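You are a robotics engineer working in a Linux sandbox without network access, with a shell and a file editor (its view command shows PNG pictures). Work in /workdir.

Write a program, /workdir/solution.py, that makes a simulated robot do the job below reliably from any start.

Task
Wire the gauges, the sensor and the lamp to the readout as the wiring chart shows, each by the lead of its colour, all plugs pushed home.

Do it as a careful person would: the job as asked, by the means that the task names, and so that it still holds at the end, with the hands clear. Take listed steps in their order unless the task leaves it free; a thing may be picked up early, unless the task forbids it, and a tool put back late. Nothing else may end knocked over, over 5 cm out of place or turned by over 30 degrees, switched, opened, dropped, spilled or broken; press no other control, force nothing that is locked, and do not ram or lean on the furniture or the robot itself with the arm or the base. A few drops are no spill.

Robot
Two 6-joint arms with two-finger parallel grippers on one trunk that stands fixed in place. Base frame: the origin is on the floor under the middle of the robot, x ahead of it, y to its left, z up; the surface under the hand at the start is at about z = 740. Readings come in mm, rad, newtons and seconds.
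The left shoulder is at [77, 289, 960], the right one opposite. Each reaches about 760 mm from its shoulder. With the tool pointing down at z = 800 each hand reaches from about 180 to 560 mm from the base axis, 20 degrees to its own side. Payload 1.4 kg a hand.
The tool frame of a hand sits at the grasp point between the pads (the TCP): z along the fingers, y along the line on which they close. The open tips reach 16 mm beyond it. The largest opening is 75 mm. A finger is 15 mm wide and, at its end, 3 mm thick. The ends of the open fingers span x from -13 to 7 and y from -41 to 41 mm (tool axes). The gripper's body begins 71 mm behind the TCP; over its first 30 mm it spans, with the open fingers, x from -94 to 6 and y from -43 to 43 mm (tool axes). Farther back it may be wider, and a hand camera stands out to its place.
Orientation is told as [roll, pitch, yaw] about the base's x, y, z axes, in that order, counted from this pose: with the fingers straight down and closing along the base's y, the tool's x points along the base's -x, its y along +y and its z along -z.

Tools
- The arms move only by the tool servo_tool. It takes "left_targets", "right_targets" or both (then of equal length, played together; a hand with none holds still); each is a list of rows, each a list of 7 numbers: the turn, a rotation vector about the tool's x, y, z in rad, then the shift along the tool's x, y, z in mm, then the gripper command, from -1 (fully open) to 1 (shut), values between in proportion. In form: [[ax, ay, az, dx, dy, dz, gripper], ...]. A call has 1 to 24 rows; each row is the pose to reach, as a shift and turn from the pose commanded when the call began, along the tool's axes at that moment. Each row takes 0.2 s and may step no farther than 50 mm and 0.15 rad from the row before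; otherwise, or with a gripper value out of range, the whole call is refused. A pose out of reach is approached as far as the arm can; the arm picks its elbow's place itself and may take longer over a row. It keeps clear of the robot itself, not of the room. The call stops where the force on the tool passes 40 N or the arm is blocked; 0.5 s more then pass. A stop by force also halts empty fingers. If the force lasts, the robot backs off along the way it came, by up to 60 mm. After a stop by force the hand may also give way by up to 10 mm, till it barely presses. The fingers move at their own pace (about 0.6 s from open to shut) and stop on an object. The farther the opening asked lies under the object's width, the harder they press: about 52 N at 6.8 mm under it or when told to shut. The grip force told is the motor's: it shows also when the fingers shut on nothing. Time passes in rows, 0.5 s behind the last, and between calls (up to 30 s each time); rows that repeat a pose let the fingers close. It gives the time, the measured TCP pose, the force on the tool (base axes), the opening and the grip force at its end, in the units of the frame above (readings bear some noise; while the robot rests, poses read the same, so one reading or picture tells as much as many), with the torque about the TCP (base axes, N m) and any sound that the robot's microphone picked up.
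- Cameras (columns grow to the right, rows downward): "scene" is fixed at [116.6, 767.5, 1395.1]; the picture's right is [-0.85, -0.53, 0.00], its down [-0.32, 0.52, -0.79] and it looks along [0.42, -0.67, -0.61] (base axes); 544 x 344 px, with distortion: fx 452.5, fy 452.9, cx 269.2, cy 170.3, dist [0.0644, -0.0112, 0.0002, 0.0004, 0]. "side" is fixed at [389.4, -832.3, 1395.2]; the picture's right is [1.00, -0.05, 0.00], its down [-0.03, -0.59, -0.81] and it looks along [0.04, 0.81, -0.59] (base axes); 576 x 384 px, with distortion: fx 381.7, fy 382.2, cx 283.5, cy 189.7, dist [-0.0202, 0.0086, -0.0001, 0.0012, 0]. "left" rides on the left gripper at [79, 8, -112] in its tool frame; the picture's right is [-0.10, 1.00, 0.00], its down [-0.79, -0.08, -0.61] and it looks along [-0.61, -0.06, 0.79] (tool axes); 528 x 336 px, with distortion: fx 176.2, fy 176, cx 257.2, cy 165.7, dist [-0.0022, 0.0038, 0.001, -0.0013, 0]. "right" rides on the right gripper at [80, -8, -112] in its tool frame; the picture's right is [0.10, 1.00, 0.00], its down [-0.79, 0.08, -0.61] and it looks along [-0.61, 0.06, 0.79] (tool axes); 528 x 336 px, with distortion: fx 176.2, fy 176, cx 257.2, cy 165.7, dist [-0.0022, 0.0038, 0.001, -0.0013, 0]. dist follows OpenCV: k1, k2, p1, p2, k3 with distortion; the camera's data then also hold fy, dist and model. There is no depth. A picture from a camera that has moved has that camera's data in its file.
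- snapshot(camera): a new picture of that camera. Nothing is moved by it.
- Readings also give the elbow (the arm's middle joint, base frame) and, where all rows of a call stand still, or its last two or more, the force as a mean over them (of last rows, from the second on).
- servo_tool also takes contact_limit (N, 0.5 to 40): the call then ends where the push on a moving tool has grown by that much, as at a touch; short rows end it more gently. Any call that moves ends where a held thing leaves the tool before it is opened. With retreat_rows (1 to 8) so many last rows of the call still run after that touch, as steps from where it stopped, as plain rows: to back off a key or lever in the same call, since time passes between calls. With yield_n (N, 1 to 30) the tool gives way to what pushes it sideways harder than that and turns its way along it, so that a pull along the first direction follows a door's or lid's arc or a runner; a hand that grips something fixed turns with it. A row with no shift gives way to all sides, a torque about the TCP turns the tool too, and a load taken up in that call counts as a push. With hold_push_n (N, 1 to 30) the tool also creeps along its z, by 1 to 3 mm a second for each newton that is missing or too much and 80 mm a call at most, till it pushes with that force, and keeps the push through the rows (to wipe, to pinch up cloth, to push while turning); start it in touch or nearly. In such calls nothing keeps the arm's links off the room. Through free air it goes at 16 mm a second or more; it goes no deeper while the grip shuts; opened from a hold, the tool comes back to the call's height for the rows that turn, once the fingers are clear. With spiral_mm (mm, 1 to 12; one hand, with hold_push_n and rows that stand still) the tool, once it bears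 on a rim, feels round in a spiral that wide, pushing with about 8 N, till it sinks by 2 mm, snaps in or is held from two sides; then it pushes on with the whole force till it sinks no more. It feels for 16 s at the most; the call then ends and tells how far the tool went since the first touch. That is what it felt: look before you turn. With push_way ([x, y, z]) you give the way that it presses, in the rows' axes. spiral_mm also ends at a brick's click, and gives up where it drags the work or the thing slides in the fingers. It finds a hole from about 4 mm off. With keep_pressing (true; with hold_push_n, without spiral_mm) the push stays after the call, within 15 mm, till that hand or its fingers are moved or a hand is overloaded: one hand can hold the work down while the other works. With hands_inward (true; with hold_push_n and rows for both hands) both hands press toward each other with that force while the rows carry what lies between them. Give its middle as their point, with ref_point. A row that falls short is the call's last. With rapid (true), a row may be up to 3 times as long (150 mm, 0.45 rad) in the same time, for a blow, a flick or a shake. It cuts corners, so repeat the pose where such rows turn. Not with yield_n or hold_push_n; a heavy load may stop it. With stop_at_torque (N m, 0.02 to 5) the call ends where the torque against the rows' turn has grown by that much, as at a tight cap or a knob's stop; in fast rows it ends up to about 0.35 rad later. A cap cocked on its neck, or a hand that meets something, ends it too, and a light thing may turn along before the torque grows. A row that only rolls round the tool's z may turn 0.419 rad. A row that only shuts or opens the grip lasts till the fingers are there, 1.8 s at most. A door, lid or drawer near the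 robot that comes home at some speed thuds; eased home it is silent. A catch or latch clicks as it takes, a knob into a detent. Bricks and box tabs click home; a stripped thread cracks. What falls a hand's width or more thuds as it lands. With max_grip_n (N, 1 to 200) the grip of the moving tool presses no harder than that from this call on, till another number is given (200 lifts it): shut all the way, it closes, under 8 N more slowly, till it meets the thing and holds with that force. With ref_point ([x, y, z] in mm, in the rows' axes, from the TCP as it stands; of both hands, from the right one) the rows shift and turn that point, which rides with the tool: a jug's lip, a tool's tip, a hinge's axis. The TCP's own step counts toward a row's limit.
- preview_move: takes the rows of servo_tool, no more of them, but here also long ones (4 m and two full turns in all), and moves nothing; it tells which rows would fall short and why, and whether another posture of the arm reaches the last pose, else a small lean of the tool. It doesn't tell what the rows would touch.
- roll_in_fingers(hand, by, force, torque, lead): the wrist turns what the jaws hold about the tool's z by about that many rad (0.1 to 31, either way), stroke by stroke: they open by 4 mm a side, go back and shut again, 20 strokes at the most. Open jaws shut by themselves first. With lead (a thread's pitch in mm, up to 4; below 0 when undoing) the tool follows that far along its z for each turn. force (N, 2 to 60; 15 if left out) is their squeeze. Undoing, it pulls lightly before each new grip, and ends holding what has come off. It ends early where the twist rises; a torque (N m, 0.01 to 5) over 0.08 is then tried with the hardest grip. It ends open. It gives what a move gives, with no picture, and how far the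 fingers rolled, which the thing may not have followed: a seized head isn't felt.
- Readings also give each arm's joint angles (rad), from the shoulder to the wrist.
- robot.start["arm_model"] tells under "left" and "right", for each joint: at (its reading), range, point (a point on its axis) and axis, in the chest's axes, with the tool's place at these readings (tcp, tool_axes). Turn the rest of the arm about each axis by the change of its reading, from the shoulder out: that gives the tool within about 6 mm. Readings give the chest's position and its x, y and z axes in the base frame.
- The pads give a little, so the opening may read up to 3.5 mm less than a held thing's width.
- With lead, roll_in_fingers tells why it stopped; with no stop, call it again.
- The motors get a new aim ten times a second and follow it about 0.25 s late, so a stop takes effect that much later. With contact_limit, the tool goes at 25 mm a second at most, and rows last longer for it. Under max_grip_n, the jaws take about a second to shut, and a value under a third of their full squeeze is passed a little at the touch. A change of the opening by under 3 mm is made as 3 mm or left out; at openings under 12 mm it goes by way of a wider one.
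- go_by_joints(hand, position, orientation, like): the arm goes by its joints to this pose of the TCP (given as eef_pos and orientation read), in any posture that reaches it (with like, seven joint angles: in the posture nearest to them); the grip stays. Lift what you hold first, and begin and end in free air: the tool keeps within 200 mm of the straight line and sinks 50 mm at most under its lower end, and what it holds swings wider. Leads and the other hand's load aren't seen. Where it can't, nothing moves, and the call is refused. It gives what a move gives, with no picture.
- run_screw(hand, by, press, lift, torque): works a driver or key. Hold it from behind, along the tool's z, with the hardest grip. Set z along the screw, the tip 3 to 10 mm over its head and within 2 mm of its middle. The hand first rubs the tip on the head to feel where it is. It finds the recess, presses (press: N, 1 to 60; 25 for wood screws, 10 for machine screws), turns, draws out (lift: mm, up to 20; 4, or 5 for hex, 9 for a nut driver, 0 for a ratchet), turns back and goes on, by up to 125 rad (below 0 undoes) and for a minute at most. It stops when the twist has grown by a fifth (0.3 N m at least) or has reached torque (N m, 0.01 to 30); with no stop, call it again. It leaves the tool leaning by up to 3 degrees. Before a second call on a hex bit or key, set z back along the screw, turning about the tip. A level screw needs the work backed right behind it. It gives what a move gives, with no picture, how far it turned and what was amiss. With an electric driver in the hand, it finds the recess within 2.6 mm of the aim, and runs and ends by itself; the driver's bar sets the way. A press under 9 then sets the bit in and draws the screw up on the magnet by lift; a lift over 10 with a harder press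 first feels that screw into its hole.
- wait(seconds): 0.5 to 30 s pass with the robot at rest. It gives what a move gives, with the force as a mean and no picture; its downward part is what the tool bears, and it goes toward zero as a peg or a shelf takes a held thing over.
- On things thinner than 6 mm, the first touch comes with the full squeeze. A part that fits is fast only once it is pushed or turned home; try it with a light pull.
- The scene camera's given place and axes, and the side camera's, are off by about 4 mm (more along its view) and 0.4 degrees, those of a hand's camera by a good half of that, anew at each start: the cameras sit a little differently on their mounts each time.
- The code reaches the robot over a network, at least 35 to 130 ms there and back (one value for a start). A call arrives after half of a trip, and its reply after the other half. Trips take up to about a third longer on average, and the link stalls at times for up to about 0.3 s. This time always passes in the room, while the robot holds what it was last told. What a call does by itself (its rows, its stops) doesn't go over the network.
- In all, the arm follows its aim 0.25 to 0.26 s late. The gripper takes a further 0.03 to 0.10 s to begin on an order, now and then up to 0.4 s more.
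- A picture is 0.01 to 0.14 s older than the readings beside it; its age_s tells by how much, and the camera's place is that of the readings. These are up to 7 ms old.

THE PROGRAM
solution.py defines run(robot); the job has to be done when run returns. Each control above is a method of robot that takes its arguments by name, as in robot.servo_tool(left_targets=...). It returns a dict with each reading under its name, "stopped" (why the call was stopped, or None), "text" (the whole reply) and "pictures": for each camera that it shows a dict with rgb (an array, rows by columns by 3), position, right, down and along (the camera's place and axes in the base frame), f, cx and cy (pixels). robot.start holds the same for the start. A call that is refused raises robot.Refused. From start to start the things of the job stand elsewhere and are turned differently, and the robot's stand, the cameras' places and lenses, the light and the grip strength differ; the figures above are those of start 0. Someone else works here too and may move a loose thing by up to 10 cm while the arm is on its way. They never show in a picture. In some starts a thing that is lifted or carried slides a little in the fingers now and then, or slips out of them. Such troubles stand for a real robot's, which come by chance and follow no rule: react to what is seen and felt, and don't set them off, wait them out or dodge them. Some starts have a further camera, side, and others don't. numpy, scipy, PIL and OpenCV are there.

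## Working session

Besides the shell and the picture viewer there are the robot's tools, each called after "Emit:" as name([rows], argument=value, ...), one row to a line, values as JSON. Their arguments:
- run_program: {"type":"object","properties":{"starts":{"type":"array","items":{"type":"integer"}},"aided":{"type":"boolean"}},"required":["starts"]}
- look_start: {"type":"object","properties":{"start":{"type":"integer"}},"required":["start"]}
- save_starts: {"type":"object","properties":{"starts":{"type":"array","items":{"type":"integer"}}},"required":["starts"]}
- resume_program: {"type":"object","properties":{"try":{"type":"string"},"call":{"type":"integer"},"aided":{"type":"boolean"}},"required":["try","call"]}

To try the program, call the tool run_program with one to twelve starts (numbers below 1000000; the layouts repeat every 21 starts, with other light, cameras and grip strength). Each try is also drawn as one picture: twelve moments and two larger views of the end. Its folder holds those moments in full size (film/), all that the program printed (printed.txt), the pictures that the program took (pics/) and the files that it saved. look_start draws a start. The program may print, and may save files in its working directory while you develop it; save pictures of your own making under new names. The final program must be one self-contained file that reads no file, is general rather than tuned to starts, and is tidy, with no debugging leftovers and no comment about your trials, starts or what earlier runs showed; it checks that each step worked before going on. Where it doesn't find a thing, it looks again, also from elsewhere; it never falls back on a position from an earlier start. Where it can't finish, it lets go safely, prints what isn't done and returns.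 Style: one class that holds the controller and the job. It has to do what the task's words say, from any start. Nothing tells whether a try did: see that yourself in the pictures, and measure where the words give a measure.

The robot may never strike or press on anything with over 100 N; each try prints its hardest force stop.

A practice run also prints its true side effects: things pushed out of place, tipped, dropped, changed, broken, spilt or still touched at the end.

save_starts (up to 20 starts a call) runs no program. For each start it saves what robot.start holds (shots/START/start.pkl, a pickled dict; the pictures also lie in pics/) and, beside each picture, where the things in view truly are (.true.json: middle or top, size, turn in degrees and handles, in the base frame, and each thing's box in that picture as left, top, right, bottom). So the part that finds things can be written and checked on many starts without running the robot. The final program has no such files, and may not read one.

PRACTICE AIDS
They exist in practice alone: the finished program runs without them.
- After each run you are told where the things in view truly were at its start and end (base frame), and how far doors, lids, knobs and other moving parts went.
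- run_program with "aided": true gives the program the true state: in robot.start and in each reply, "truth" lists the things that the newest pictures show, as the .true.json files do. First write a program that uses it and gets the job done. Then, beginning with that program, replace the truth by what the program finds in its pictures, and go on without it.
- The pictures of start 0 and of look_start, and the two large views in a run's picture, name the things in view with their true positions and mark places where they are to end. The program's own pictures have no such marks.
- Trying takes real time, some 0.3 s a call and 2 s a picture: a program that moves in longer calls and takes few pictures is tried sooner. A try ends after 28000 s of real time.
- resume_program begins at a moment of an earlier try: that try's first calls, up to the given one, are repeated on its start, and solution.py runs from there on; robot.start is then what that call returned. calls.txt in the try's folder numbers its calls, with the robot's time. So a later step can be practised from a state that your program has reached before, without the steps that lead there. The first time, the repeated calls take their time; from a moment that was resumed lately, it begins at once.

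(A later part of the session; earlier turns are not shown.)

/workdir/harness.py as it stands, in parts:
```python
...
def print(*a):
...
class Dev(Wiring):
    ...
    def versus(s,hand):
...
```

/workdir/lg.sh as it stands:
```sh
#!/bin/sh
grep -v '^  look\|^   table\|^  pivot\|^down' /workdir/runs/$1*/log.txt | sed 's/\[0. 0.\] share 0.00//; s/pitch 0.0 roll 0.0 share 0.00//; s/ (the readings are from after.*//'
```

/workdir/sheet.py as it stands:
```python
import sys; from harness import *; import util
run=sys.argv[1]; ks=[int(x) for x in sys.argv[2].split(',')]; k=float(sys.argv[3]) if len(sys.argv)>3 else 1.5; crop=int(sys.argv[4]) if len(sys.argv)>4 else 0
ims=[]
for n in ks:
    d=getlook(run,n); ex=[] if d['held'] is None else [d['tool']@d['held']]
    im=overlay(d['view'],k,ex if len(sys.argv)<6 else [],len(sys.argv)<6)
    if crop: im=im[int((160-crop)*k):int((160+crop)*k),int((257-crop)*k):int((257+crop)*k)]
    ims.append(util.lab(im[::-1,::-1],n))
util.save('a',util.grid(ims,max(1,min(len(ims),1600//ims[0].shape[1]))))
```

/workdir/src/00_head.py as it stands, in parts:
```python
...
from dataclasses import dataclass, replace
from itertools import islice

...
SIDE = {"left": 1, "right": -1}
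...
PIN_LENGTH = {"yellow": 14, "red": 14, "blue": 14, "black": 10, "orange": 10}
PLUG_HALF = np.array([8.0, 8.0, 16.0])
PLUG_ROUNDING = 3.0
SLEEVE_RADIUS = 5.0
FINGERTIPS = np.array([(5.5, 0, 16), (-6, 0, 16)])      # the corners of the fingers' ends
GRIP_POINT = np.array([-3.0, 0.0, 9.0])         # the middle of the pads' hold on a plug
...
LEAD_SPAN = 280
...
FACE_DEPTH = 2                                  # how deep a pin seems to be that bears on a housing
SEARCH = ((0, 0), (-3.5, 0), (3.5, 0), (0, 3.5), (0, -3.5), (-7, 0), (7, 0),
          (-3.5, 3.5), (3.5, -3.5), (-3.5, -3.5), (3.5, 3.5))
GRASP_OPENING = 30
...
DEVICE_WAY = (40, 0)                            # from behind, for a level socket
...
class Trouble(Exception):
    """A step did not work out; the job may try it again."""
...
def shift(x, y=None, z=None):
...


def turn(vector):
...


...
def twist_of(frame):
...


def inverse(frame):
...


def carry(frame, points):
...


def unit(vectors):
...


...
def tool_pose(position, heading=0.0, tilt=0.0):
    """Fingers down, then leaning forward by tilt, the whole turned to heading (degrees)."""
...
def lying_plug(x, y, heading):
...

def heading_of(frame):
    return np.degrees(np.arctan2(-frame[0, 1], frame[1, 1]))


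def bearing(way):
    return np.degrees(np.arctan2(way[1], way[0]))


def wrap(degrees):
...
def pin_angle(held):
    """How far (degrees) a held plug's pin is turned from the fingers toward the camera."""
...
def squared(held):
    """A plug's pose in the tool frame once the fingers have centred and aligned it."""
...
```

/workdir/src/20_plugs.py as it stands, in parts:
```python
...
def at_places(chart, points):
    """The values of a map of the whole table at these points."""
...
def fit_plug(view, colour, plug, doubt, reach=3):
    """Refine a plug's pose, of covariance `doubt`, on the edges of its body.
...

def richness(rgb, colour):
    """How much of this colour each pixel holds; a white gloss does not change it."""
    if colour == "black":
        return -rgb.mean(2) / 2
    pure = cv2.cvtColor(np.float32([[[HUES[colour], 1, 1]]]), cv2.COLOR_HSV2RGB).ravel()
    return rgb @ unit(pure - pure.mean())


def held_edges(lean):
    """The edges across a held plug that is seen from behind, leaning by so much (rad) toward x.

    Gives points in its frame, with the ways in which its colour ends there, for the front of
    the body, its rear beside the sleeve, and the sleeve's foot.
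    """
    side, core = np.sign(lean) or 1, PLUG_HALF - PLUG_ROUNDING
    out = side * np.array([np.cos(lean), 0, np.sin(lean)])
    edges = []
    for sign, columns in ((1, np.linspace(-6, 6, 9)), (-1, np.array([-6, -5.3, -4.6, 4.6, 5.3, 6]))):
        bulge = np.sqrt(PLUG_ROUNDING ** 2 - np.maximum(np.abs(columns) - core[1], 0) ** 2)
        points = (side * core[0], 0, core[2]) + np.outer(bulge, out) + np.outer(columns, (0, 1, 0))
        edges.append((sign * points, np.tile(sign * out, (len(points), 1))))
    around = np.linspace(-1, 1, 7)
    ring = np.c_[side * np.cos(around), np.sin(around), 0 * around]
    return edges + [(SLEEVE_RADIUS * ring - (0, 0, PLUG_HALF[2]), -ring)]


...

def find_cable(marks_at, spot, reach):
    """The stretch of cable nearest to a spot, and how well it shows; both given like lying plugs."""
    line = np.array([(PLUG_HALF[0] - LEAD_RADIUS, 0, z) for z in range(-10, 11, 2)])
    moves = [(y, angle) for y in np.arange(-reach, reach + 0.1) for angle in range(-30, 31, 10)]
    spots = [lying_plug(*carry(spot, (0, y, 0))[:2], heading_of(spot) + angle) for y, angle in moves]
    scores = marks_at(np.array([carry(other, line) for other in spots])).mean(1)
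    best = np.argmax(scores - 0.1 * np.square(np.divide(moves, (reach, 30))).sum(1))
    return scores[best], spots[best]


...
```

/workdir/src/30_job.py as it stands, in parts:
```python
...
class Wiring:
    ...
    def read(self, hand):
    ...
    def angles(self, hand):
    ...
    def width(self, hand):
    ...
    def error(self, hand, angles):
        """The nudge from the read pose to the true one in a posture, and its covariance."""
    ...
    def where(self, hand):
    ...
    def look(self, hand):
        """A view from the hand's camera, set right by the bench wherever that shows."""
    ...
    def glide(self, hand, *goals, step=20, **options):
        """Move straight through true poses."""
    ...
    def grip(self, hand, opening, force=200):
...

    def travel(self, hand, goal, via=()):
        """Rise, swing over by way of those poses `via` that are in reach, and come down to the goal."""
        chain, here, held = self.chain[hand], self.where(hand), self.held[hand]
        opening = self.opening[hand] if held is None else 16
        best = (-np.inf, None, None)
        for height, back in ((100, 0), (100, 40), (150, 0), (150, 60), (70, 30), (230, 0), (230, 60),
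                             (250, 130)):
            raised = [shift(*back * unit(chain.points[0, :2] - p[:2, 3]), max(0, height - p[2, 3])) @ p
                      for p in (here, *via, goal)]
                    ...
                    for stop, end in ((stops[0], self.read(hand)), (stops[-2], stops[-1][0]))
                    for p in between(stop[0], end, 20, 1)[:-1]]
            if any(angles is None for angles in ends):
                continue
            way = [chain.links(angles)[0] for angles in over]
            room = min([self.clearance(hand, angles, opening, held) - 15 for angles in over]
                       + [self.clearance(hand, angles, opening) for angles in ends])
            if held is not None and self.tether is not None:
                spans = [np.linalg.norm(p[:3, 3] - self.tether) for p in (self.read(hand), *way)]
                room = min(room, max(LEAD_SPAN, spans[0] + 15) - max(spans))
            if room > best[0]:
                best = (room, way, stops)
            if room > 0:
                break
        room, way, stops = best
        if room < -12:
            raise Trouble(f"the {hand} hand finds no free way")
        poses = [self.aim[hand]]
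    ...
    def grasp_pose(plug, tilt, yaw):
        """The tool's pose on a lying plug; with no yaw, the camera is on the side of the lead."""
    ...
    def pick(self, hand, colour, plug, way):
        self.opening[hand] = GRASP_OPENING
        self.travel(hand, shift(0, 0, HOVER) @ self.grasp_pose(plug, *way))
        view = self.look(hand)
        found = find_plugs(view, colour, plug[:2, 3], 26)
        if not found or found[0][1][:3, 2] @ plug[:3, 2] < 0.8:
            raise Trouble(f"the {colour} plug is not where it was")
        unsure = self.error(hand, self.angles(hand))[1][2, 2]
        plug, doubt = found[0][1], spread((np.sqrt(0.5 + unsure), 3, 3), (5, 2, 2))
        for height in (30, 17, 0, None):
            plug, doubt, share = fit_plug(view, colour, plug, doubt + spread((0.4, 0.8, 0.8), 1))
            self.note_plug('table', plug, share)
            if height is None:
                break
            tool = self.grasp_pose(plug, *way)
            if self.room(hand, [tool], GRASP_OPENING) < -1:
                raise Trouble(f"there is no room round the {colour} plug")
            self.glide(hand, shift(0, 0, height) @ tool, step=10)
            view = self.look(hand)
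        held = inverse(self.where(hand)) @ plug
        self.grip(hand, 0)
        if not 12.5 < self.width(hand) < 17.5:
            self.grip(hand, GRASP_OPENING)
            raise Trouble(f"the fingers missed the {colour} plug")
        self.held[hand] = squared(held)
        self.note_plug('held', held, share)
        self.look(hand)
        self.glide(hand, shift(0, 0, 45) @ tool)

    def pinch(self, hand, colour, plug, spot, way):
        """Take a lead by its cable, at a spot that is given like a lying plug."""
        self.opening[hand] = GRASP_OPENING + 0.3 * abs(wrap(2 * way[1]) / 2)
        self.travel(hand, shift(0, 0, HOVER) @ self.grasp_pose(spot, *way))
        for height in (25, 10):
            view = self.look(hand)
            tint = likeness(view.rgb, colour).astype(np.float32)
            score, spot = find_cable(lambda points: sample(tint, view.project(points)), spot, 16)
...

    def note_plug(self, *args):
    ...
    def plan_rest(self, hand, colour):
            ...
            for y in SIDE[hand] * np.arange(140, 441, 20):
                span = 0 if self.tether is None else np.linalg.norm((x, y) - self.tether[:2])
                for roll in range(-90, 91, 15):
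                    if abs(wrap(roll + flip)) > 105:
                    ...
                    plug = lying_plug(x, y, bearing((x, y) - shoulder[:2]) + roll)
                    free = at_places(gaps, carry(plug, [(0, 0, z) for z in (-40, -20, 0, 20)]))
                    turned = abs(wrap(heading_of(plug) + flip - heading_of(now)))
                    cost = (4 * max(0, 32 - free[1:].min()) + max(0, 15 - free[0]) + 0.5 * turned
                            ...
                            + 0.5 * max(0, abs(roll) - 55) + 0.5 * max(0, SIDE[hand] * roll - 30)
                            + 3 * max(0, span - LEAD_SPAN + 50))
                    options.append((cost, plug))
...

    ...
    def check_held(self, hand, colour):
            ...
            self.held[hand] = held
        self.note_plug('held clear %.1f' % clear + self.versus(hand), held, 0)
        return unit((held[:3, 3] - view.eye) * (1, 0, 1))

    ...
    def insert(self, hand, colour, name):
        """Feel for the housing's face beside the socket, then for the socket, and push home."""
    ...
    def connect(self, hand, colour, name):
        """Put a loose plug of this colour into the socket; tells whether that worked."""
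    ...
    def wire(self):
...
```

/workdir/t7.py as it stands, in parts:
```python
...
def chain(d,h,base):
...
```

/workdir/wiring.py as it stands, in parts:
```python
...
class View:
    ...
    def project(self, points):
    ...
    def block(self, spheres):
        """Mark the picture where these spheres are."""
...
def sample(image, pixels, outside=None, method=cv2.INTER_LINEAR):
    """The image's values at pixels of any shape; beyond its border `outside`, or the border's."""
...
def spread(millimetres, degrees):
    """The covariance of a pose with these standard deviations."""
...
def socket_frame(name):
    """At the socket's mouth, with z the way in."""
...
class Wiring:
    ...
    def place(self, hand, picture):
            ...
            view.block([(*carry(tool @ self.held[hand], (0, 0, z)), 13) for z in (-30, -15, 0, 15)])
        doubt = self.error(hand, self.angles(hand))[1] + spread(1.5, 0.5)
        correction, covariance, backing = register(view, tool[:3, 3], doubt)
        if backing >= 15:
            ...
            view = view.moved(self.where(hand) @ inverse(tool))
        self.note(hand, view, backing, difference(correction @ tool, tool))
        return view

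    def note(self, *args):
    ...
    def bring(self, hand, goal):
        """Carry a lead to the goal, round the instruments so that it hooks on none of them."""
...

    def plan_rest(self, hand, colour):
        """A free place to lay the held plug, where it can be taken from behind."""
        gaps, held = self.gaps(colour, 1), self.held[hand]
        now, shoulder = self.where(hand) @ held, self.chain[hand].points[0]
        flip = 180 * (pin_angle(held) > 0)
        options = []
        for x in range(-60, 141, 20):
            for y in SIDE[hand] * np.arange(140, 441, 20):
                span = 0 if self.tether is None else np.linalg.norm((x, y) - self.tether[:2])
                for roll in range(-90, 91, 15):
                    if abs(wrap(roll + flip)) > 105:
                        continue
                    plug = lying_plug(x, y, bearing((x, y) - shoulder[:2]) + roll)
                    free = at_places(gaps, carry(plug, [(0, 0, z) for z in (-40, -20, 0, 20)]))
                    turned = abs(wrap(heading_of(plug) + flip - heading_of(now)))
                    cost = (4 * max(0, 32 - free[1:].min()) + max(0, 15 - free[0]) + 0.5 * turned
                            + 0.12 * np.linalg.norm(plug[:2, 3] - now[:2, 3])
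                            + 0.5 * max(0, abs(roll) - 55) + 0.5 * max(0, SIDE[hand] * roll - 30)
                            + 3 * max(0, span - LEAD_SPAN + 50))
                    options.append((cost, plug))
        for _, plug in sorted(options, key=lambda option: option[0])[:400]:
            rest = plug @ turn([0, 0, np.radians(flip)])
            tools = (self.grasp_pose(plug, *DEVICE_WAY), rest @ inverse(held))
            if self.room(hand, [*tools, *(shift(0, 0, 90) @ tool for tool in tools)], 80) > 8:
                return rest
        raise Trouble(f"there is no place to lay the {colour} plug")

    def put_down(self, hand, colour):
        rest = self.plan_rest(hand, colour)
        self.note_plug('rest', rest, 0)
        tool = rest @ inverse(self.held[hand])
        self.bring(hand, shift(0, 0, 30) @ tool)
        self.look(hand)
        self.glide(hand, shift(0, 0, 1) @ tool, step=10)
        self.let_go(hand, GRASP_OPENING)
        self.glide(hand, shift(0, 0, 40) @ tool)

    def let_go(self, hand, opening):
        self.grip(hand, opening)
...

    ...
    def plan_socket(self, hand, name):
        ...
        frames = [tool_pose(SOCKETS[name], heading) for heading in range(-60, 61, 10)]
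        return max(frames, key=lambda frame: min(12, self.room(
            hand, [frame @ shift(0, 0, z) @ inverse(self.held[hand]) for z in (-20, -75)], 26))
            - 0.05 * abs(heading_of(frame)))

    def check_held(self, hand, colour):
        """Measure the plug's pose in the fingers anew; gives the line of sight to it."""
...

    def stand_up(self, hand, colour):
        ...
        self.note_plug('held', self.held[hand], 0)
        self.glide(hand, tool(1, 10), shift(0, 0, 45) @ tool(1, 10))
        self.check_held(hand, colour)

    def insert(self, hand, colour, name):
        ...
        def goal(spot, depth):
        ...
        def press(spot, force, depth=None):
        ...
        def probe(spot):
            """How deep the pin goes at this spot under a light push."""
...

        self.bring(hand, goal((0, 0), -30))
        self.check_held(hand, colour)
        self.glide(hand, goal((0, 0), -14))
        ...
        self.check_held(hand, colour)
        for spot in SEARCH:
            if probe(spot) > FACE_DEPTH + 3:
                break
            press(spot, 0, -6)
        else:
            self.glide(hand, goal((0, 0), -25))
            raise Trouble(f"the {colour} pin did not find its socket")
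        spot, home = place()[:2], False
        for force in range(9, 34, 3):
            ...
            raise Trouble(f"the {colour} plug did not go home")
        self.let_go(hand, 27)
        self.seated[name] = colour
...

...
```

View /workdir/v/a.png

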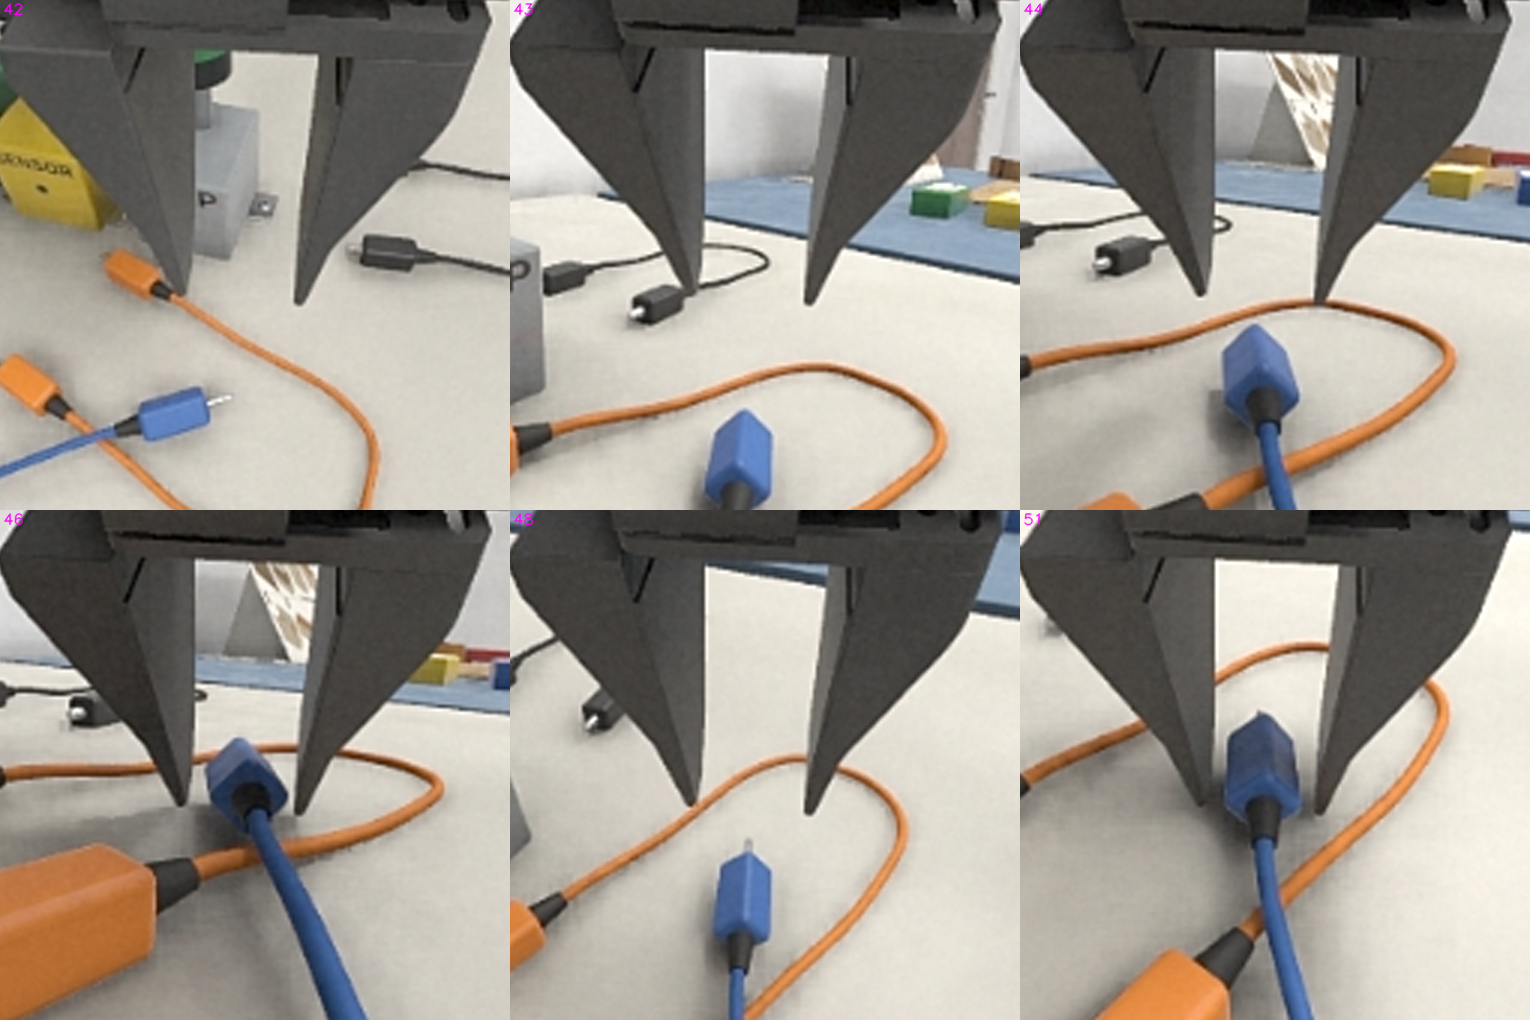

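```bash
cd /workdir && python - <<'E'
p='src/20_plugs.py'; s=open(p).read()
a=s.index("def held_edges"); b=s.index("def find_cable")
s=s[:a]+'''def held_edges(plug, across):
    """The edges of a held plug that run from finger to finger, as its camera sees them from behind.

    Gives points, with the ways in which the plug's colour ends there, for the front of the body,
    its rear beside the sleeve, and the sleeve's foot.
    """
    out = across * (np.sign(plug[:3, 2] @ across) or 1)
    steps = np.linspace(-1, 1, 21)
    square = np.array([(a, b, 1) for a in steps for b in steps if max(abs(a), abs(b)) == 1])
    core = square * (PLUG_HALF - PLUG_ROUNDING) @ plug[:3, :3].T
    edges = []
    for sign, columns in ((1, np.linspace(-6, 6, 9)), (-1, np.array([-6, -5.3, -4.6, 4.6, 5.3, 6]))):
        aside = columns[:, None] - core[:, 1]
        bulge = np.sqrt(np.maximum(PLUG_ROUNDING ** 2 - aside ** 2, 0))
        last = np.argmax(core @ out + np.where(bulge > 0, bulge, -99), 1)
        points = core[last] + np.outer(bulge[np.arange(len(last)), last], out)
        points[:, 1] = columns
        edges.append((plug[:3, 3] + sign * points, sign * out))
    around = np.linspace(-1, 1, 7)[:, None]
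    ring = np.cos(around) * unit(out - plug[:3, 2] * (plug[:3, 2] @ out)) + np.sin(around) * (0, 1, 0)
    return edges + [(carry(plug, (0, 0, -PLUG_HALF[2])) + SLEEVE_RADIUS * ring, -ring)]


def find_held(view, colour, held, width):
    """A held plug's pose, from a view in the tool frame, and how clearly the plug shows.

    The view tells the plug's angle and its place across the line of sight.  The opening of the
    fingers tells how far it is rolled about its pin, but not which way.
    """
    across = np.cross((0, 1, 0), unit((held[:3, 3] - view.eye) * (1, 0, 1)))
    image, steps = richness(view.rgb, colour), np.linspace(-2.5, 2.5, 61)
    moves = np.outer(2.5 * steps, across)[:, None]
    roll = np.radians(np.interp(width, (15.5, 16.5, 17.7, 18.6, 19), (0, 10, 20, 30, 45)))
    best = (-np.inf, held, 0)
    for step, roll in product(steps, {roll, -roll}):
        plug = held @ turn([0, np.radians(8 * step), 0])
        clear = []
        for points, ways in held_edges(plug @ turn([0, 0, roll]), across)[:3 - (colour == "black")]:
            inside, outside = (sample(image, view.project(points + k * ways + moves),
                                      method=cv2.INTER_CUBIC) for k in (-0.9, 0.9))
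            clear.append(np.sqrt(np.maximum(inside - outside, 0)).mean(1))
        scores = np.sum(clear, 0) - 0.15 * (steps ** 2 + step ** 2)
        k = scores.argmax()
        if scores[k] > best[0]:
            best = (scores[k], shift(moves[k, 0]) @ plug, np.min(clear, 0)[k])
    return best[1:]


'''+s[b:]
s=s.replace('''def richness(''','''def plug_guesses(view, plug, unsure):
    """How a plug that was found on the table may lie, as (pose, covariance, score).

    It lies flat, or its stiff cable holds it up, rolled to any angle.  The table's height is
    known with the variance `unsure`.
    """
    guesses = [(plug, spread((np.sqrt(0.5 + unsure), 3, 3), (5, 2, 2)), 0.25)]
    for roll in (-22, 0, 22, 45):
        rolled = plug @ turn([0, 0, np.radians(roll)])
        sight = np.r_[unit(carry(inverse(rolled), view.eye)), 0, 0, 0]
        guesses.append((rolled @ shift(3 * sight[:3]),
                        spread(2.5, (8, 8, 12)) + 36 * np.outer(sight, sight), 0))
    return guesses


def richness(''')
open(p,'w').write(s)
p='src/00_head.py'; s=open(p).read()
s=s.replace("import islice","import islice, product")
s=s.replace('''def heading_of(frame):
    return np.degrees(np.arctan2(-frame[0, 1], frame[1, 1]))
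''','''def heading_of(frame):
    return np.degrees(np.arctan2(-frame[0, 1], frame[1, 1]))


def unrolled(plug):
    """The plug turned about its pin till its sides are upright."""
    return tool_pose(plug[:3, 3], bearing(plug[:2, 2]), np.degrees(np.arccos(-plug[2, 2])))
''')
s=s.replace("PLUG_ROUNDING = 3.0\n","PLUG_ROUNDING = 3.0\nPLUG_WIDTHS = (12.5, 21)                        # between the fingers, flat or on edge\n",1)
open(p,'w').write(s)
p='src/30_job.py'; s=open(p).read()
a=s.index("        unsure = self.error(hand, self.angles(hand))[1][2, 2]"); b=s.index("    def pinch(")
s=s[:a]+'''        guesses = plug_guesses(view, found[0][1], self.error(hand, self.angles(hand))[1][2, 2])
        for height in (30, 17, 0, None):
            for k, (plug, doubt, score) in enumerate(guesses):
                plug, doubt, share = fit_plug(view, colour, plug, doubt + spread(0.6, 1))
                guesses[k] = (plug, doubt, score + share)
            best = max(guesses, key=lambda guess: guess[2])[0]
            plug = unrolled(best)
            self.note_plug('table %s roll %.0f' % (np.array([g[2] for g in guesses]), np.degrees(twist_of(inverse(plug) @ best)[5])), plug, 0)
            if height is None:
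                break
            tool = self.grasp_pose(plug, *way)
            if self.room(hand, [tool], GRASP_OPENING) < -1:
                raise Trouble(f"there is no room round the {colour} plug")
            self.glide(hand, shift(0, 0, height) @ tool, step=10)
            view = self.look(hand)
        held = inverse(self.where(hand)) @ plug
        self.grip(hand, 0)
        if not self.holds_plug(hand):
            raise Trouble(f"the fingers missed the {colour} plug")
        self.held[hand] = squared(held)
        self.note_plug('held w %.1f' % self.width(hand), held, 0)
        self.glide(hand, shift(0, 0, 45) @ tool)

    def holds_plug(self, hand):
        return PLUG_WIDTHS[0] < self.width(hand) < PLUG_WIDTHS[1]

'''+s[b:]
s=s.replace('''        if not 12.5 < self.width(hand) < 17.5:
            raise Trouble(f"the {colour} plug has slipped")
        held, clear = find_held(view, colour, self.held[hand], 2.5, 8)''','''        if not self.holds_plug(hand):
            raise Trouble(f"the {colour} plug has slipped out")
        held, clear = find_held(view, colour, self.held[hand], self.width(hand))''')
s=s.replace("'held clear %.1f' % clear + self.versus(hand)","'held clear %.1f w %.1f ' % (clear, self.width(hand)) + self.versus(hand)")
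s=s.replace('''                spans = [np.linalg.norm(p[:3, 3] - self.tether) for p in (self.read(hand), *way)]
                room = min(room, max(LEAD_SPAN, spans[0] + 15) - max(spans))''','''                spare = [self.spare_lead(p, held) for p in (self.read(hand), stops[-1][0], *way)]
                room = min(room, min(spare) - min(0, min(spare[:2]) - 15))''')
s=s.replace('''    def travel(self, hand, goal, via=()):''','''    def spare_lead(self, tool, held):
        """How much farther the tool could take a held lead from its seated end."""
        if self.tether is None:
            return np.inf
        tail = tool[:3, 3] - 40 * (tool @ held)[:3, 2]
        return LEAD_SPAN - np.linalg.norm(held[:3, 3]) - np.linalg.norm(tail - self.tether)

    def travel(self, hand, goal, via=()):''')
s=s.replace('''                span = 0 if self.tether is None else np.linalg.norm((x, y) - self.tether[:2])
''','')
s=s.replace('''                    free = at_places(gaps, carry(plug, [(0, 0, z) for z in (-40, -20, 0, 20)]))
''','''                    spare = self.spare_lead(plug @ turn([0, 0, np.radians(flip)]) @ inverse(held), held)
                    free = at_places(gaps, carry(plug, [(0, 0, z) for z in (-40, -20, 0, 20)]))
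''')
s=s.replace("+ 3 * max(0, span - LEAD_SPAN + 50))","+ 3 * max(0, 45 - spare))")
open(p,'w').write(s)
E
sh build.sh; sed -i 's/find_held(v,c,d\[.held.\],2.5,8)/find_held(v,c,d["held"],d["width"])/' t23.py; python t23.py 020:21,22 021:23,25 022:23 023:36,37,38,39; python t24.py 023:37,38,39
cat > solution.py <<'E'
import sys; sys.path.insert(0,'/workdir')
from harness import *
def run(robot):
    j=Dev(robot,('023','ring gauge_done')); j.tether=np.array([121.,-55,34]); j.connect('right','blue','1'); j.wire()
E
```

```text
020 21 red prior [-1.67 13.95] -49.9 fit [-3.07 13.04] -51.9 clear 3.3 true-est [ 0.1 -0.6 -1.1] tilt 89 est 87.6
020 22 red prior [-1.67 13.95] -49.9 fit [-2.54 13.38] -49.2 clear 1.9 true-est [ 0.4 -0.7 -1.1] tilt 59 est 59.4
021 23 red prior [5.03 7.01] 13.0 fit [4.49 6.68] 3.7 clear 2.3 true-est [ 1.9 -0.6 -1.9] tilt 46 est 45.1
021 25 red prior [5.03 7.01] 13.0 fit [4.85 6.9 ] 4.3 clear 3.8 true-est [ 1.9 -0.5 -1.3] tilt 10 est 8.6
022 23 red prior [5.4  8.33] -5.3 fit [4.51 7.78] -5.3 clear 2.3 true-est [ 0.5 -1.2  2.2] tilt 30 est 30.8
023 36 blue prior [-3.04 15.02] -50.6 fit [-3.39 14.79] -50.6 clear 2.7 true-est [ 0.1 -0.2 -2.5] tilt 90 est 89.1
023 37 blue prior [-3.04 15.02] -50.6 fit [-1.65 15.95] -53.2 clear 3.4 true-est [-0.3 -0.6 -4. ] tilt 91 est 87.3
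023 38 blue prior [-1.74 15.89] -53.6 fit [-2.79 15.21] -52.9 clear 3.7 true-est [-0.1 -0.1 -3.4] tilt 88 est 89.3
023 39 blue prior [-0.19 11.55] -52.6 fit [ 2.07 13.04] -45.2 clear 0.4 true-est [-2.2  0.2  1.3] tilt 89 est 82.0
```

View /workdir/v/a.png

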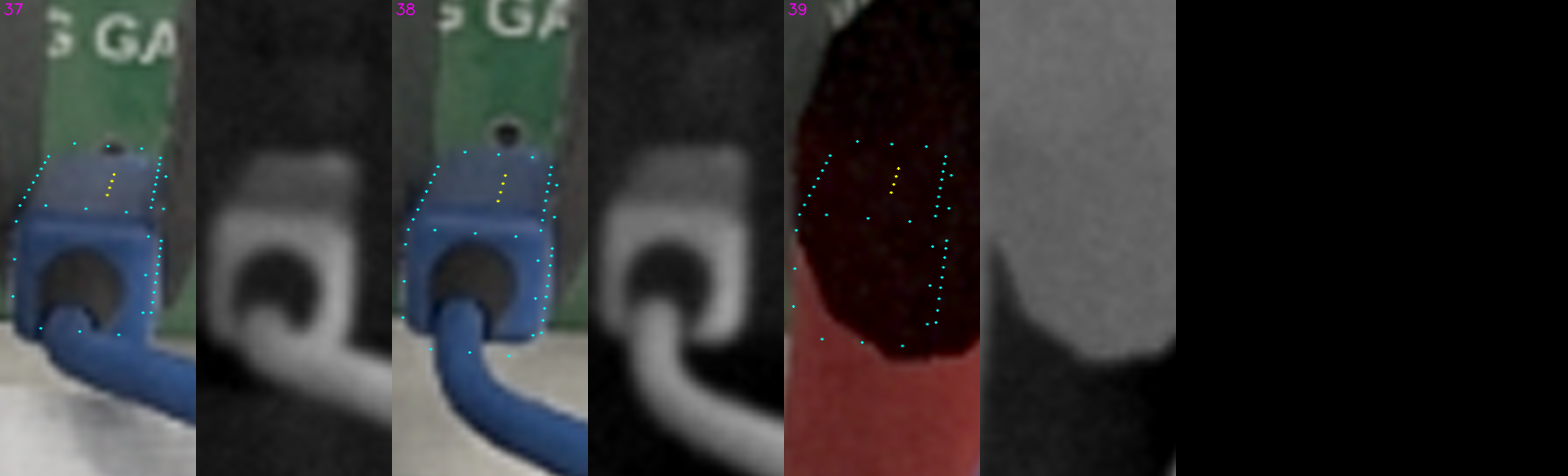

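Emit:
resume_program(try="023_start0", call=168, aided=true)

```text
start 0: the program crashed; ended at 318 s after 124 calls; force stops 0; side effects: wire blue lead b is still touched; wire red lead is still touched; picture: runs/024_start0/film.png
truly, at the start (base frame, mm): yellow lead middle [444.0, 311.0, 743.0]; yellow plug middle [428.0, 198.0, 748.0], turned 58.0 degrees; yellow plug middle [358.0, 237.0, 748.0], turned 76.0 degrees; red lead middle [514.0, 450.0, 743.0]; red plug middle [587.0, 363.0, 748.0], turned 105.0 degrees; red plug middle [512.0, 336.0, 748.0], turned 125.0 degrees; blue lead middle [457.0, -418.0, 744.0]; blue plug middle [495.0, -312.0, 748.0], turned 138.0 degrees; blue plug middle [417.0, -312.0, 748.0], turned -90.0 degrees; black lead middle [597.0, -425.0, 743.0]; black plug middle [624.0, -317.0, 748.0], turned 95.0 degrees; black plug middle [545.0, -327.0, 748.0], turned 89.0 degrees; orange lead middle [420.0, -273.0, 743.0]; orange plug middle [489.0, -186.0, 748.0], turned 74.0 degrees; orange plug middle [413.0, -162.0, 748.0], turned 79.0 degrees
truly, at the end (base frame, mm): yellow lead middle [443.0, 312.0, 743.0]; yellow plug middle [429.0, 200.0, 748.0], turned 105.0 degrees; yellow plug middle [346.0, 244.0, 748.0], turned 45.0 degrees; red lead middle [392.0, 51.0, 809.0]; red plug middle [382.0, 30.0, 797.0], turned -13.0 degrees; red plug middle [502.0, 100.0, 774.0], turned -87.0 degrees; blue lead middle [381.0, 73.0, 813.0]; blue plug middle [430.0, -64.0, 757.0], turned 73.0 degrees; blue plug middle [382.0, 110.0, 832.0], turned -50.0 degrees; black lead middle [597.0, -425.0, 743.0]; black plug middle [624.0, -317.0, 748.0], turned 95.0 degrees; black plug middle [545.0, -327.0, 748.0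], turned 89.0 degrees; orange lead middle [420.0, -273.0, 743.0]; orange plug middle [489.0, -186.0, 748.0], turned 74.0 degrees; orange plug middle [413.0, -162.0, 748.0], turned 68.0 degrees; wiring chart middle [804.0, 135.0, 903.0], turned -89.0 degrees
Traceback (most recent call last):
  File "/workdir/wiring.py", line 1427, in connect
    self.insert(hand, colour, name)
    ~~~~~~~~~~~^^^^^^^^^^^^^^^^^^^^
  File "/workdir/wiring.py", line 1395, in insert
    raise Trouble(f"the {colour} pin did not find its socket")
wiring.Trouble: the blue pin did not find its socket

During handling of the above exception, another exception occurred:

Traceback (most recent call last):
  File "solution.py", line 4, in run
    j=Dev(robot,('023','ring gauge_done')); j.tether=np.array([121.,-55,34]); j.connect('right','blue','1'); j.wire()
                                                                              ~~~~~~~~~^^^^^^^^^^^^^^^^^^^^
  File "/workdir/wiring.py", line 1433, in connect
    self.recover(hand, colour)
    ~~~~~~~~~~~~^^^^^^^^^^^^^^
  File "/workdir/wiring.py", line 1439, in recover
    self.put_down(hand, colour)
    ~~~~~~~~~~~~~^^^^^^^^^^^^^^
  File "/workdir/wiring.py", line 1240, in put_down
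    rest = self.plan_rest(hand, colour)
  File "/workdir/wiring.py", line 1237, in plan_rest
    raise Trouble(f"there is no place to lay the {colour} plug")
wiring.Trouble: there is no place to lay the blue plug
```

```bash
cd /workdir && grep '   table' runs/024*/log.txt | head -4; sh lg.sh 024 | head -190
```

```text
   table [1.14 0.89 0.89 0.86 0.43] roll -0 [  72.49 -264.4     7.98] heading -47.5 pitch -1.0 roll 0.0 share 0.00
   table [1.96 1.71 1.68 1.68 0.86] roll -0 [  72.73 -264.42    8.61] heading -47.2 pitch -0.8 roll 0.0 share 0.00
   table [2.82 2.5  2.54 2.43 1.25] roll 1 [  72.59 -264.43    8.67] heading -47.2 pitch -0.7 roll 0.0 share 0.00
   table [3.61 3.29 3.29 3.14 1.71] roll 0 [  72.63 -264.53    8.21] heading -47.6 pitch -1.1 roll 0.0 share 0.00
   found 1.00 [  70.73 -262.41    8.  ] heading -51.0 
   found 0.88 [142.85 -54.27   8.  ] heading 12.0 
  option True pick (40, 0)
   held w 15.1 [-1.51 -0.58 14.1 ] alpha -48.7 [ 0.08 -0.57] share 0.00
MARK 1_held call 180 t 211.1
   held [5.05 0.   9.26] alpha -9.4 
   held clear 3.4 w 14.8 true-est [-0.3  0.2  0.6] tilt 39 est 39 [4.17 0.   8.71] alpha -11.4 
MARK 1_up call 195 t 229.0
   held clear 2.7 w 14.8 true-est [-2.5 -1.2 -0.6] tilt 1 est 12 [ 7.67  0.   10.96] alpha 0.6 
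   held clear 3.7 w 14.8 true-est [-0.  -0.6  0.3] tilt 12 est 12 [4.99 0.   9.35] alpha -11.4 
  press 6 [-0.31  8.26  1.77] [0.5, 0.6, 9.2] False
   held short -0.2 [4.86 0.   9.55] alpha -11.4 
   held clear 2.9 w 14.8 true-est [-1.3 -0.4 -0.2] tilt 1 est 7 [ 6.1   0.   10.33] alpha -5.4 
  press 6 [-1.53 -0.79  3.57] [-0.6, -1.1, 7.1] False
  press 6 [-4.55 -2.21  2.96] [1.2, 1.3, 7.8] False
  press 6 [ 2.22 -2.03  3.8 ] [0.4, -1.3, 8.0] False
  press 6 [-0.08  1.95  2.95] [-1.5, 0.2, 8.3] False
  press 6 [-0.65 -5.47  3.4 ] [-1.4, -1.4, 5.7] False
  press 6 [-9.05 -1.85  3.05] [0.3, 0.9, 6.6] False
  press 6 [ 6.3  -1.9   3.06] [1.2, -0.2, 9.3] False
  press 6 [-5.56  2.8   2.93] [1.1, 0.4, 8.4] False
  press 6 [ 2.58 -5.58  2.98] [0.4, -0.5, 6.6] False
  press 6 [-2.75 -5.28  3.05] [0.9, 0.0, 10.1] False
  press 6 [1.76 2.63 2.91] [-0.9, -0.9, 6.2] False
Trying again: the blue pin did not find its socket.
```

```bash
cd /workdir && grep '  look' runs/024*/log.txt | tail -7 | cut -c1-60; python t24.py 024:48,49,50,51; cp v/a.png v/b.png; python sheet.py 024 42,49,50,51 1.4
```

```text
  look 45 right call 176 backing 88 corr [ 0.5  -0.41 -0.24]
  look 46 right call 178 backing 85 corr [ 0.18 -0.42 -0.34]
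  look 47 right call 183 backing 140 corr [ 0.08 -1.03  0.79
  look 48 right call 195 backing 135 corr [-0.95  0.36 -1.38
  look 49 right call 198 backing 270 corr [ 2.03 -2.09 -2.32
  look 50 right call 200 backing 257 corr [-0.46 -0.3  -0.41
  look 51 right call 208 backing 286 corr [-0.98  0.86  0.14
```

View /workdir/v/b.png

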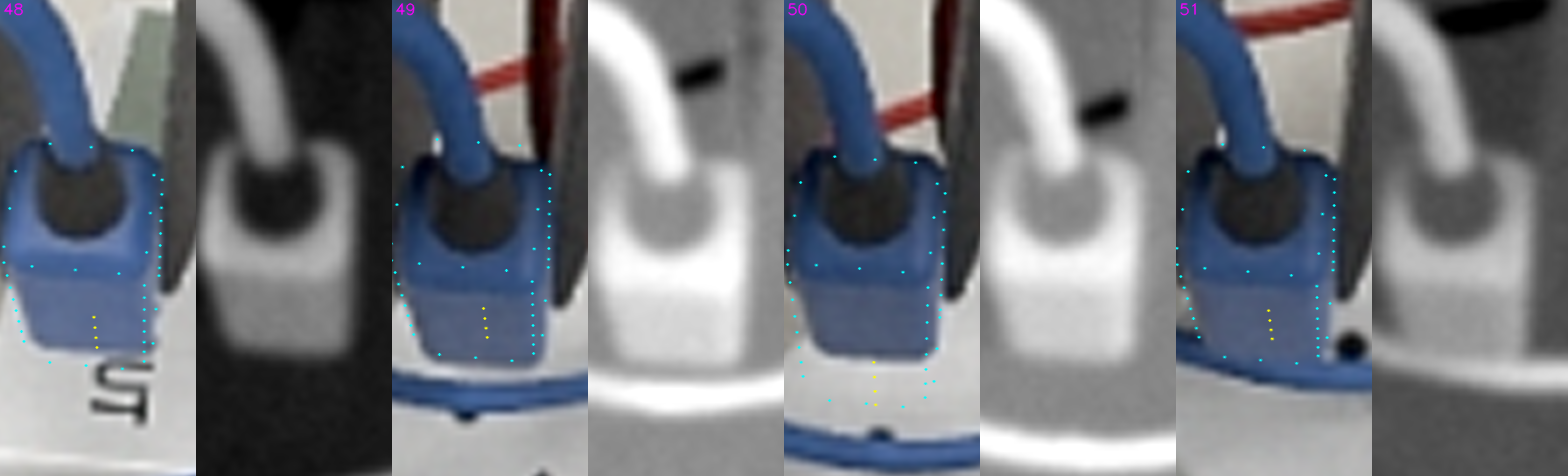

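View /workdir/v/a.png

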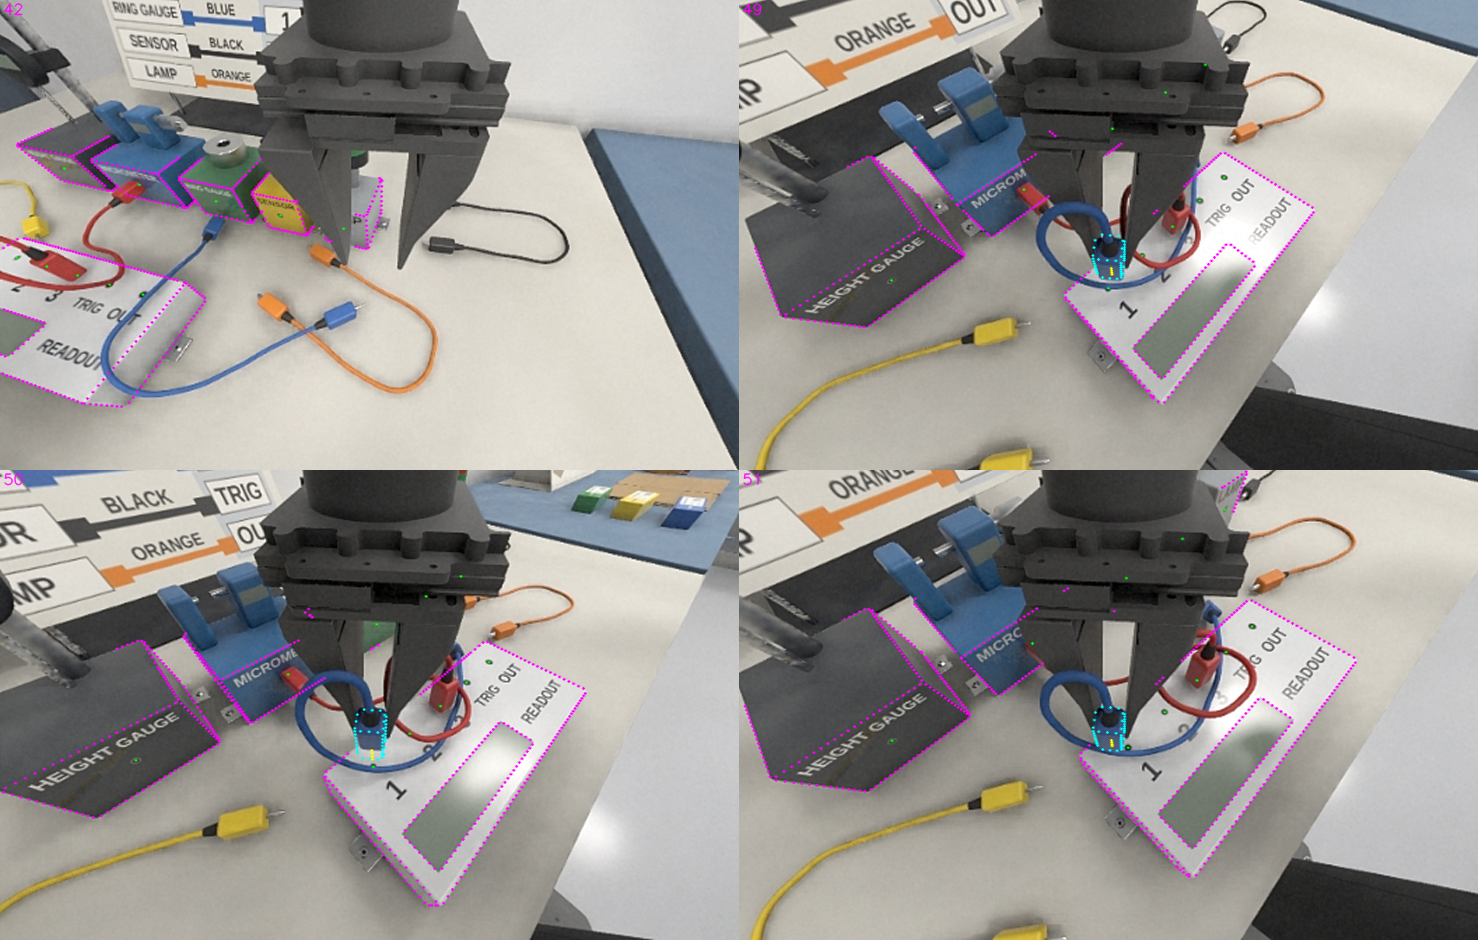

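```bash
cd /workdir && python - <<'E'
p='src/20_plugs.py'; s=open(p).read()
a=s.index("def find_held"); b=s.index("def find_cable")
s=s[:a]+'''def find_held(view, colour, held, width, stay):
    """A held plug's pose, from a view in the tool frame, and how clearly the plug shows.

    The view tells the plug's angle and its place across the line of sight; poses close to `held`
    are favoured by `stay`.  The opening of the fingers tells how far the plug is rolled about its
    pin, but not which way.
    """
    across = np.cross((0, 1, 0), unit((held[:3, 3] - view.eye) * (1, 0, 1)))
    image, steps = richness(view.rgb, colour), np.linspace(-2.5, 2.5, 61)
    moves = np.outer(2.5 * steps, across)[:, None]
    roll = np.radians(np.interp(width, (15.5, 16.5, 17.7, 18.6, 19), (0, 10, 20, 30, 45)))

    def contrast(points, ways):
        inside, outside = (sample(image, view.project(points + k * ways + moves),
                                  method=cv2.INTER_CUBIC) for k in (-0.9, 0.9))
        return np.sqrt(np.maximum(inside - outside, 0)).mean(1)

    best = (-np.inf, held, 0)
    for step, roll in product(steps, {roll, -roll}):
        plug = held @ turn([0, np.radians(8 * step), 0])
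        edges = held_edges(plug @ turn([0, 0, roll]), across)[:2 if colour == "black" else 3]
        clear = [contrast(*edge) for edge in edges]
        front, out = edges[0]
        cable = contrast(front[[2, 6]] + [(0, -8, 0), (0, 8, 0)], out)      # runs on to the sides
        apart = steps ** 2 + step ** 2
        scores = np.sum(clear, 0) - 0.7 * cable - 0.15 * apart + stay * np.exp(-apart / 0.4)
        k = scores.argmax()
        if scores[k] > best[0]:
            best = (scores[k], shift(moves[k, 0]) @ plug, np.min(clear, 0)[k])
    return best[1:]


'''+s[b:]
open(p,'w').write(s)

p='src/00_head.py'; s=open(p).read()
a=s.index("SEARCH = "); b=s.index("GRASP_OPENING")
s=s[:a]+'''SEARCH = ((0, 0), (3, 0), (-3, 0), (1.5, 2.6), (-1.5, -2.6), (-1.5, 2.6), (1.5, -2.6), (6, 0), (-6, 0),
          (4.5, 2.6), (-4.5, -2.6), (-4.5, 2.6), (4.5, -2.6), (0, 5.2), (0, -5.2))
'''+s[b:]
open(p,'w').write(s)

p='src/30_job.py'; s=open(p).read()
s=s.replace('''    def check_held(self, hand, colour):''','''    def check_held(self, hand, colour, stay=1.5):''')
s=s.replace("self.held[hand], self.width(hand))","self.held[hand], self.width(hand), stay)")
s=s.replace('''shift(0, 0, 45) @ tool(1, 10))
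        self.check_held(hand, colour)''','''shift(0, 0, 45) @ tool(1, 10))
        self.check_held(hand, colour, 0)''')
s=s.replace('''        return max(frames, key=lambda frame: min(12, self.room(
            hand, [frame @ shift(0, 0, z) @ inverse(self.held[hand]) for z in (-20, -75)], 26))''','''        return max(frames, key=lambda frame: min(12, self.room(
            hand, [frame @ shift(0, 0, z) @ inverse(self.held[hand]) for z in (-30, -75)], 26))''')
a=s.index("        for spot in SEARCH:\n            if probe"); b=s.index("        self.let_go(hand, 27)")
s=s[:a]+'''        for spot in SEARCH:
            if probe(spot) > FACE_DEPTH + 2 and push_home(place()[:2]):
                break
            press(spot, 0, -6)
        else:
            self.glide(hand, goal((0, 0), -25))
            raise Trouble(f"the {colour} pin did not find its socket")
'''+s[b:]
s=s.replace('''        self.bring(hand, goal((0, 0), -30))
''','''        def push_home(spot):
            """Push harder and harder while the pin goes in; tells whether it has snapped home."""
            for force in range(9, 34, 3):
                depth = press(spot, force)
                home = "snap" in self.reading["text"]
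                if home or self.reading["stopped"] or not 0.4 * force < depth < 26:
                    break
            press(spot, 0, min(depth - 3, PIN_LENGTH[colour]))
            return home

        self.bring(hand, goal((0, 0), -30))
''')
s=s.replace('''        doubt = self.error(hand, self.angles(hand))[1] + spread(1.5, 0.5)
''','''        doubt = self.error(hand, self.angles(hand))[1] + spread(1.5, 0.5)
''')
s=s.replace('''        self.note(hand, view, backing''','''        view.block([(*carry(socket_frame(name), (0, 0, z)), 11) for name in self.seated for z in (-9, -23)])
        self.note(hand, view, backing''')
a=s.index("    def plan_rest("); b=s.index("    def let_go(")
s=s[:a]+'''    def plan_rest(self, hand, colour):
        """The tool's pose to lay the held plug in a free place, where it can be taken from behind."""
        gaps, held = self.gaps(colour, 1), self.held[hand]
        now, shoulder = self.where(hand), self.chain[hand].points[0]
        flip = 180 * (pin_angle(held) > 45)
        slope = np.radians(0 if flip else max(0, pin_angle(held) + 45))
        laid = (shift(max(0, 30 * np.sin(slope) - 5), 0, 0) @ turn([0, slope, 0])
                @ turn([0, 0, np.radians(flip)]) @ inverse(held))
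        laid = lying_plug(0, 0, 0) @ turn([0, 0, np.pi]) @ laid if False else laid
        options = []
        for x, y, roll in product(range(-60, 141, 20), range(140, 441, 20), range(-90, 91, 15)):
            place = np.array([x, SIDE[hand] * y])
            plug = lying_plug(*place, bearing(place - shoulder[:2]) + roll)
            tool = plug @ laid
            free = at_places(gaps, carry(plug, [(0, 0, z) for z in (-40, -20, 0, 20)]))
            cost = (4 * max(0, 32 - free[1:].min()) + max(0, 15 - free[0])
                    + 0.5 * abs(wrap(heading_of(tool) - heading_of(now)))
                    + 0.12 * np.linalg.norm(tool[:2, 3] - now[:2, 3])
                    + 0.5 * max(0, abs(roll) - 55) + 0.5 * max(0, SIDE[hand] * roll - 30)
                    + 3 * max(0, 45 - self.spare_lead(tool, held)))
            if abs(wrap(roll + flip)) <= 105:
                options.append((cost, plug))
        for _, plug in sorted(options, key=lambda option: option[0])[:400]:
            tools = (self.grasp_pose(plug, *DEVICE_WAY), plug @ laid)
            if self.room(hand, [*tools, *(shift(0, 0, 90) @ tool for tool in tools)], 80) > 8:
                return plug @ laid
        raise Trouble(f"there is no place to lay the {colour} plug")

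    def put_down(self, hand, colour):
        tool = self.plan_rest(hand, colour)
        self.note_plug('rest', tool @ self.held[hand], 0)
        self.bring(hand, shift(0, 0, 30) @ tool)
        self.look(hand)
        self.glide(hand, shift(0, 0, 1) @ tool, step=10)
        self.let_go(hand, GRASP_OPENING)
        self.glide(hand, shift(0, 0, 40) @ tool)

'''+s[b:]
s=s.replace("        laid = lying_plug(0, 0, 0) @ turn([0, 0, np.pi]) @ laid if False else laid\n","")
s=s.replace("laid = (shift(max(0, 30 * np.sin(slope) - 5), 0, 0) @ turn([0, slope, 0])","laid = (shift(min(0, 5 - 30 * np.sin(slope)), 0, 0) @ turn([0, slope, 0])")
open(p,'w').write(s)
E
sh build.sh; python - <<'E'
from wiring import *
np.set_printoptions(precision=2,suppress=True)
print(lying_plug(0,0,0)); held=shift(5,0,9)@turn([0,np.radians(-5),0]); slope=np.radians(40)
P=lying_plug(0,0,0)@shift(min(0,5-30*np.sin(slope)),0,0)@turn([0,slope,0]); print(P, carry(P,(0,0,30))); print(P@inverse(held))
E
sed -i 's/d\["width"\])/d["width"],1.5)/' t23.py; python t23.py 024:48,49,51 022:23 021:23
cat > solution.py <<'E'
import sys; sys.path.insert(0,'/workdir')
from harness import *
def run(robot):
    Dev(robot).wire()
E
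```

```text
[[ 0.  0.  1.  0.]
 [ 0.  1.  0.  0.]
 [-1.  0.  0.  8.]
 [ 0.  0.  0.  1.]]
[[-0.64  0.    0.77 -0.  ]
 [ 0.    1.    0.    0.  ]
 [-0.77  0.   -0.64 22.28]
 [ 0.    0.    0.    1.  ]] [22.98  0.    3.  ]
[[-0.71  0.    0.71 -2.83]
 [ 0.    1.    0.    0.  ]
 [-0.71  0.   -0.71 32.18]
 [ 0.    0.    0.    1.  ]]
024 48 blue prior [5.05 9.26] -9.4 fit [4.34 8.82] -10.7 clear 3.5 true-est [-0.5  0.2  0.5] tilt 39 est 38.4
024 49 blue prior [4.17 8.71] -11.4 fit [4.69 9.04] -12.7 clear 2.7 true-est [ 1.  -1.2  1.2] tilt 1 est 1.7
024 51 blue prior [4.86 9.55] -11.4 fit [ 6.27 10.44] -4.7 clear 2.9 true-est [-1.5 -0.4 -0.3] tilt 1 est 7.5
022 23 red prior [5.4  8.33] -5.3 fit [4.69 7.89] -5.3 clear 2.4 true-est [ 0.3 -1.2  2.1] tilt 30 est 30.8
021 23 red prior [5.03 7.01] 13.0 fit [4.49 6.68] 4.3 clear 2.2 true-est [ 1.9 -0.6 -1.9] tilt 46 est 44.4
```

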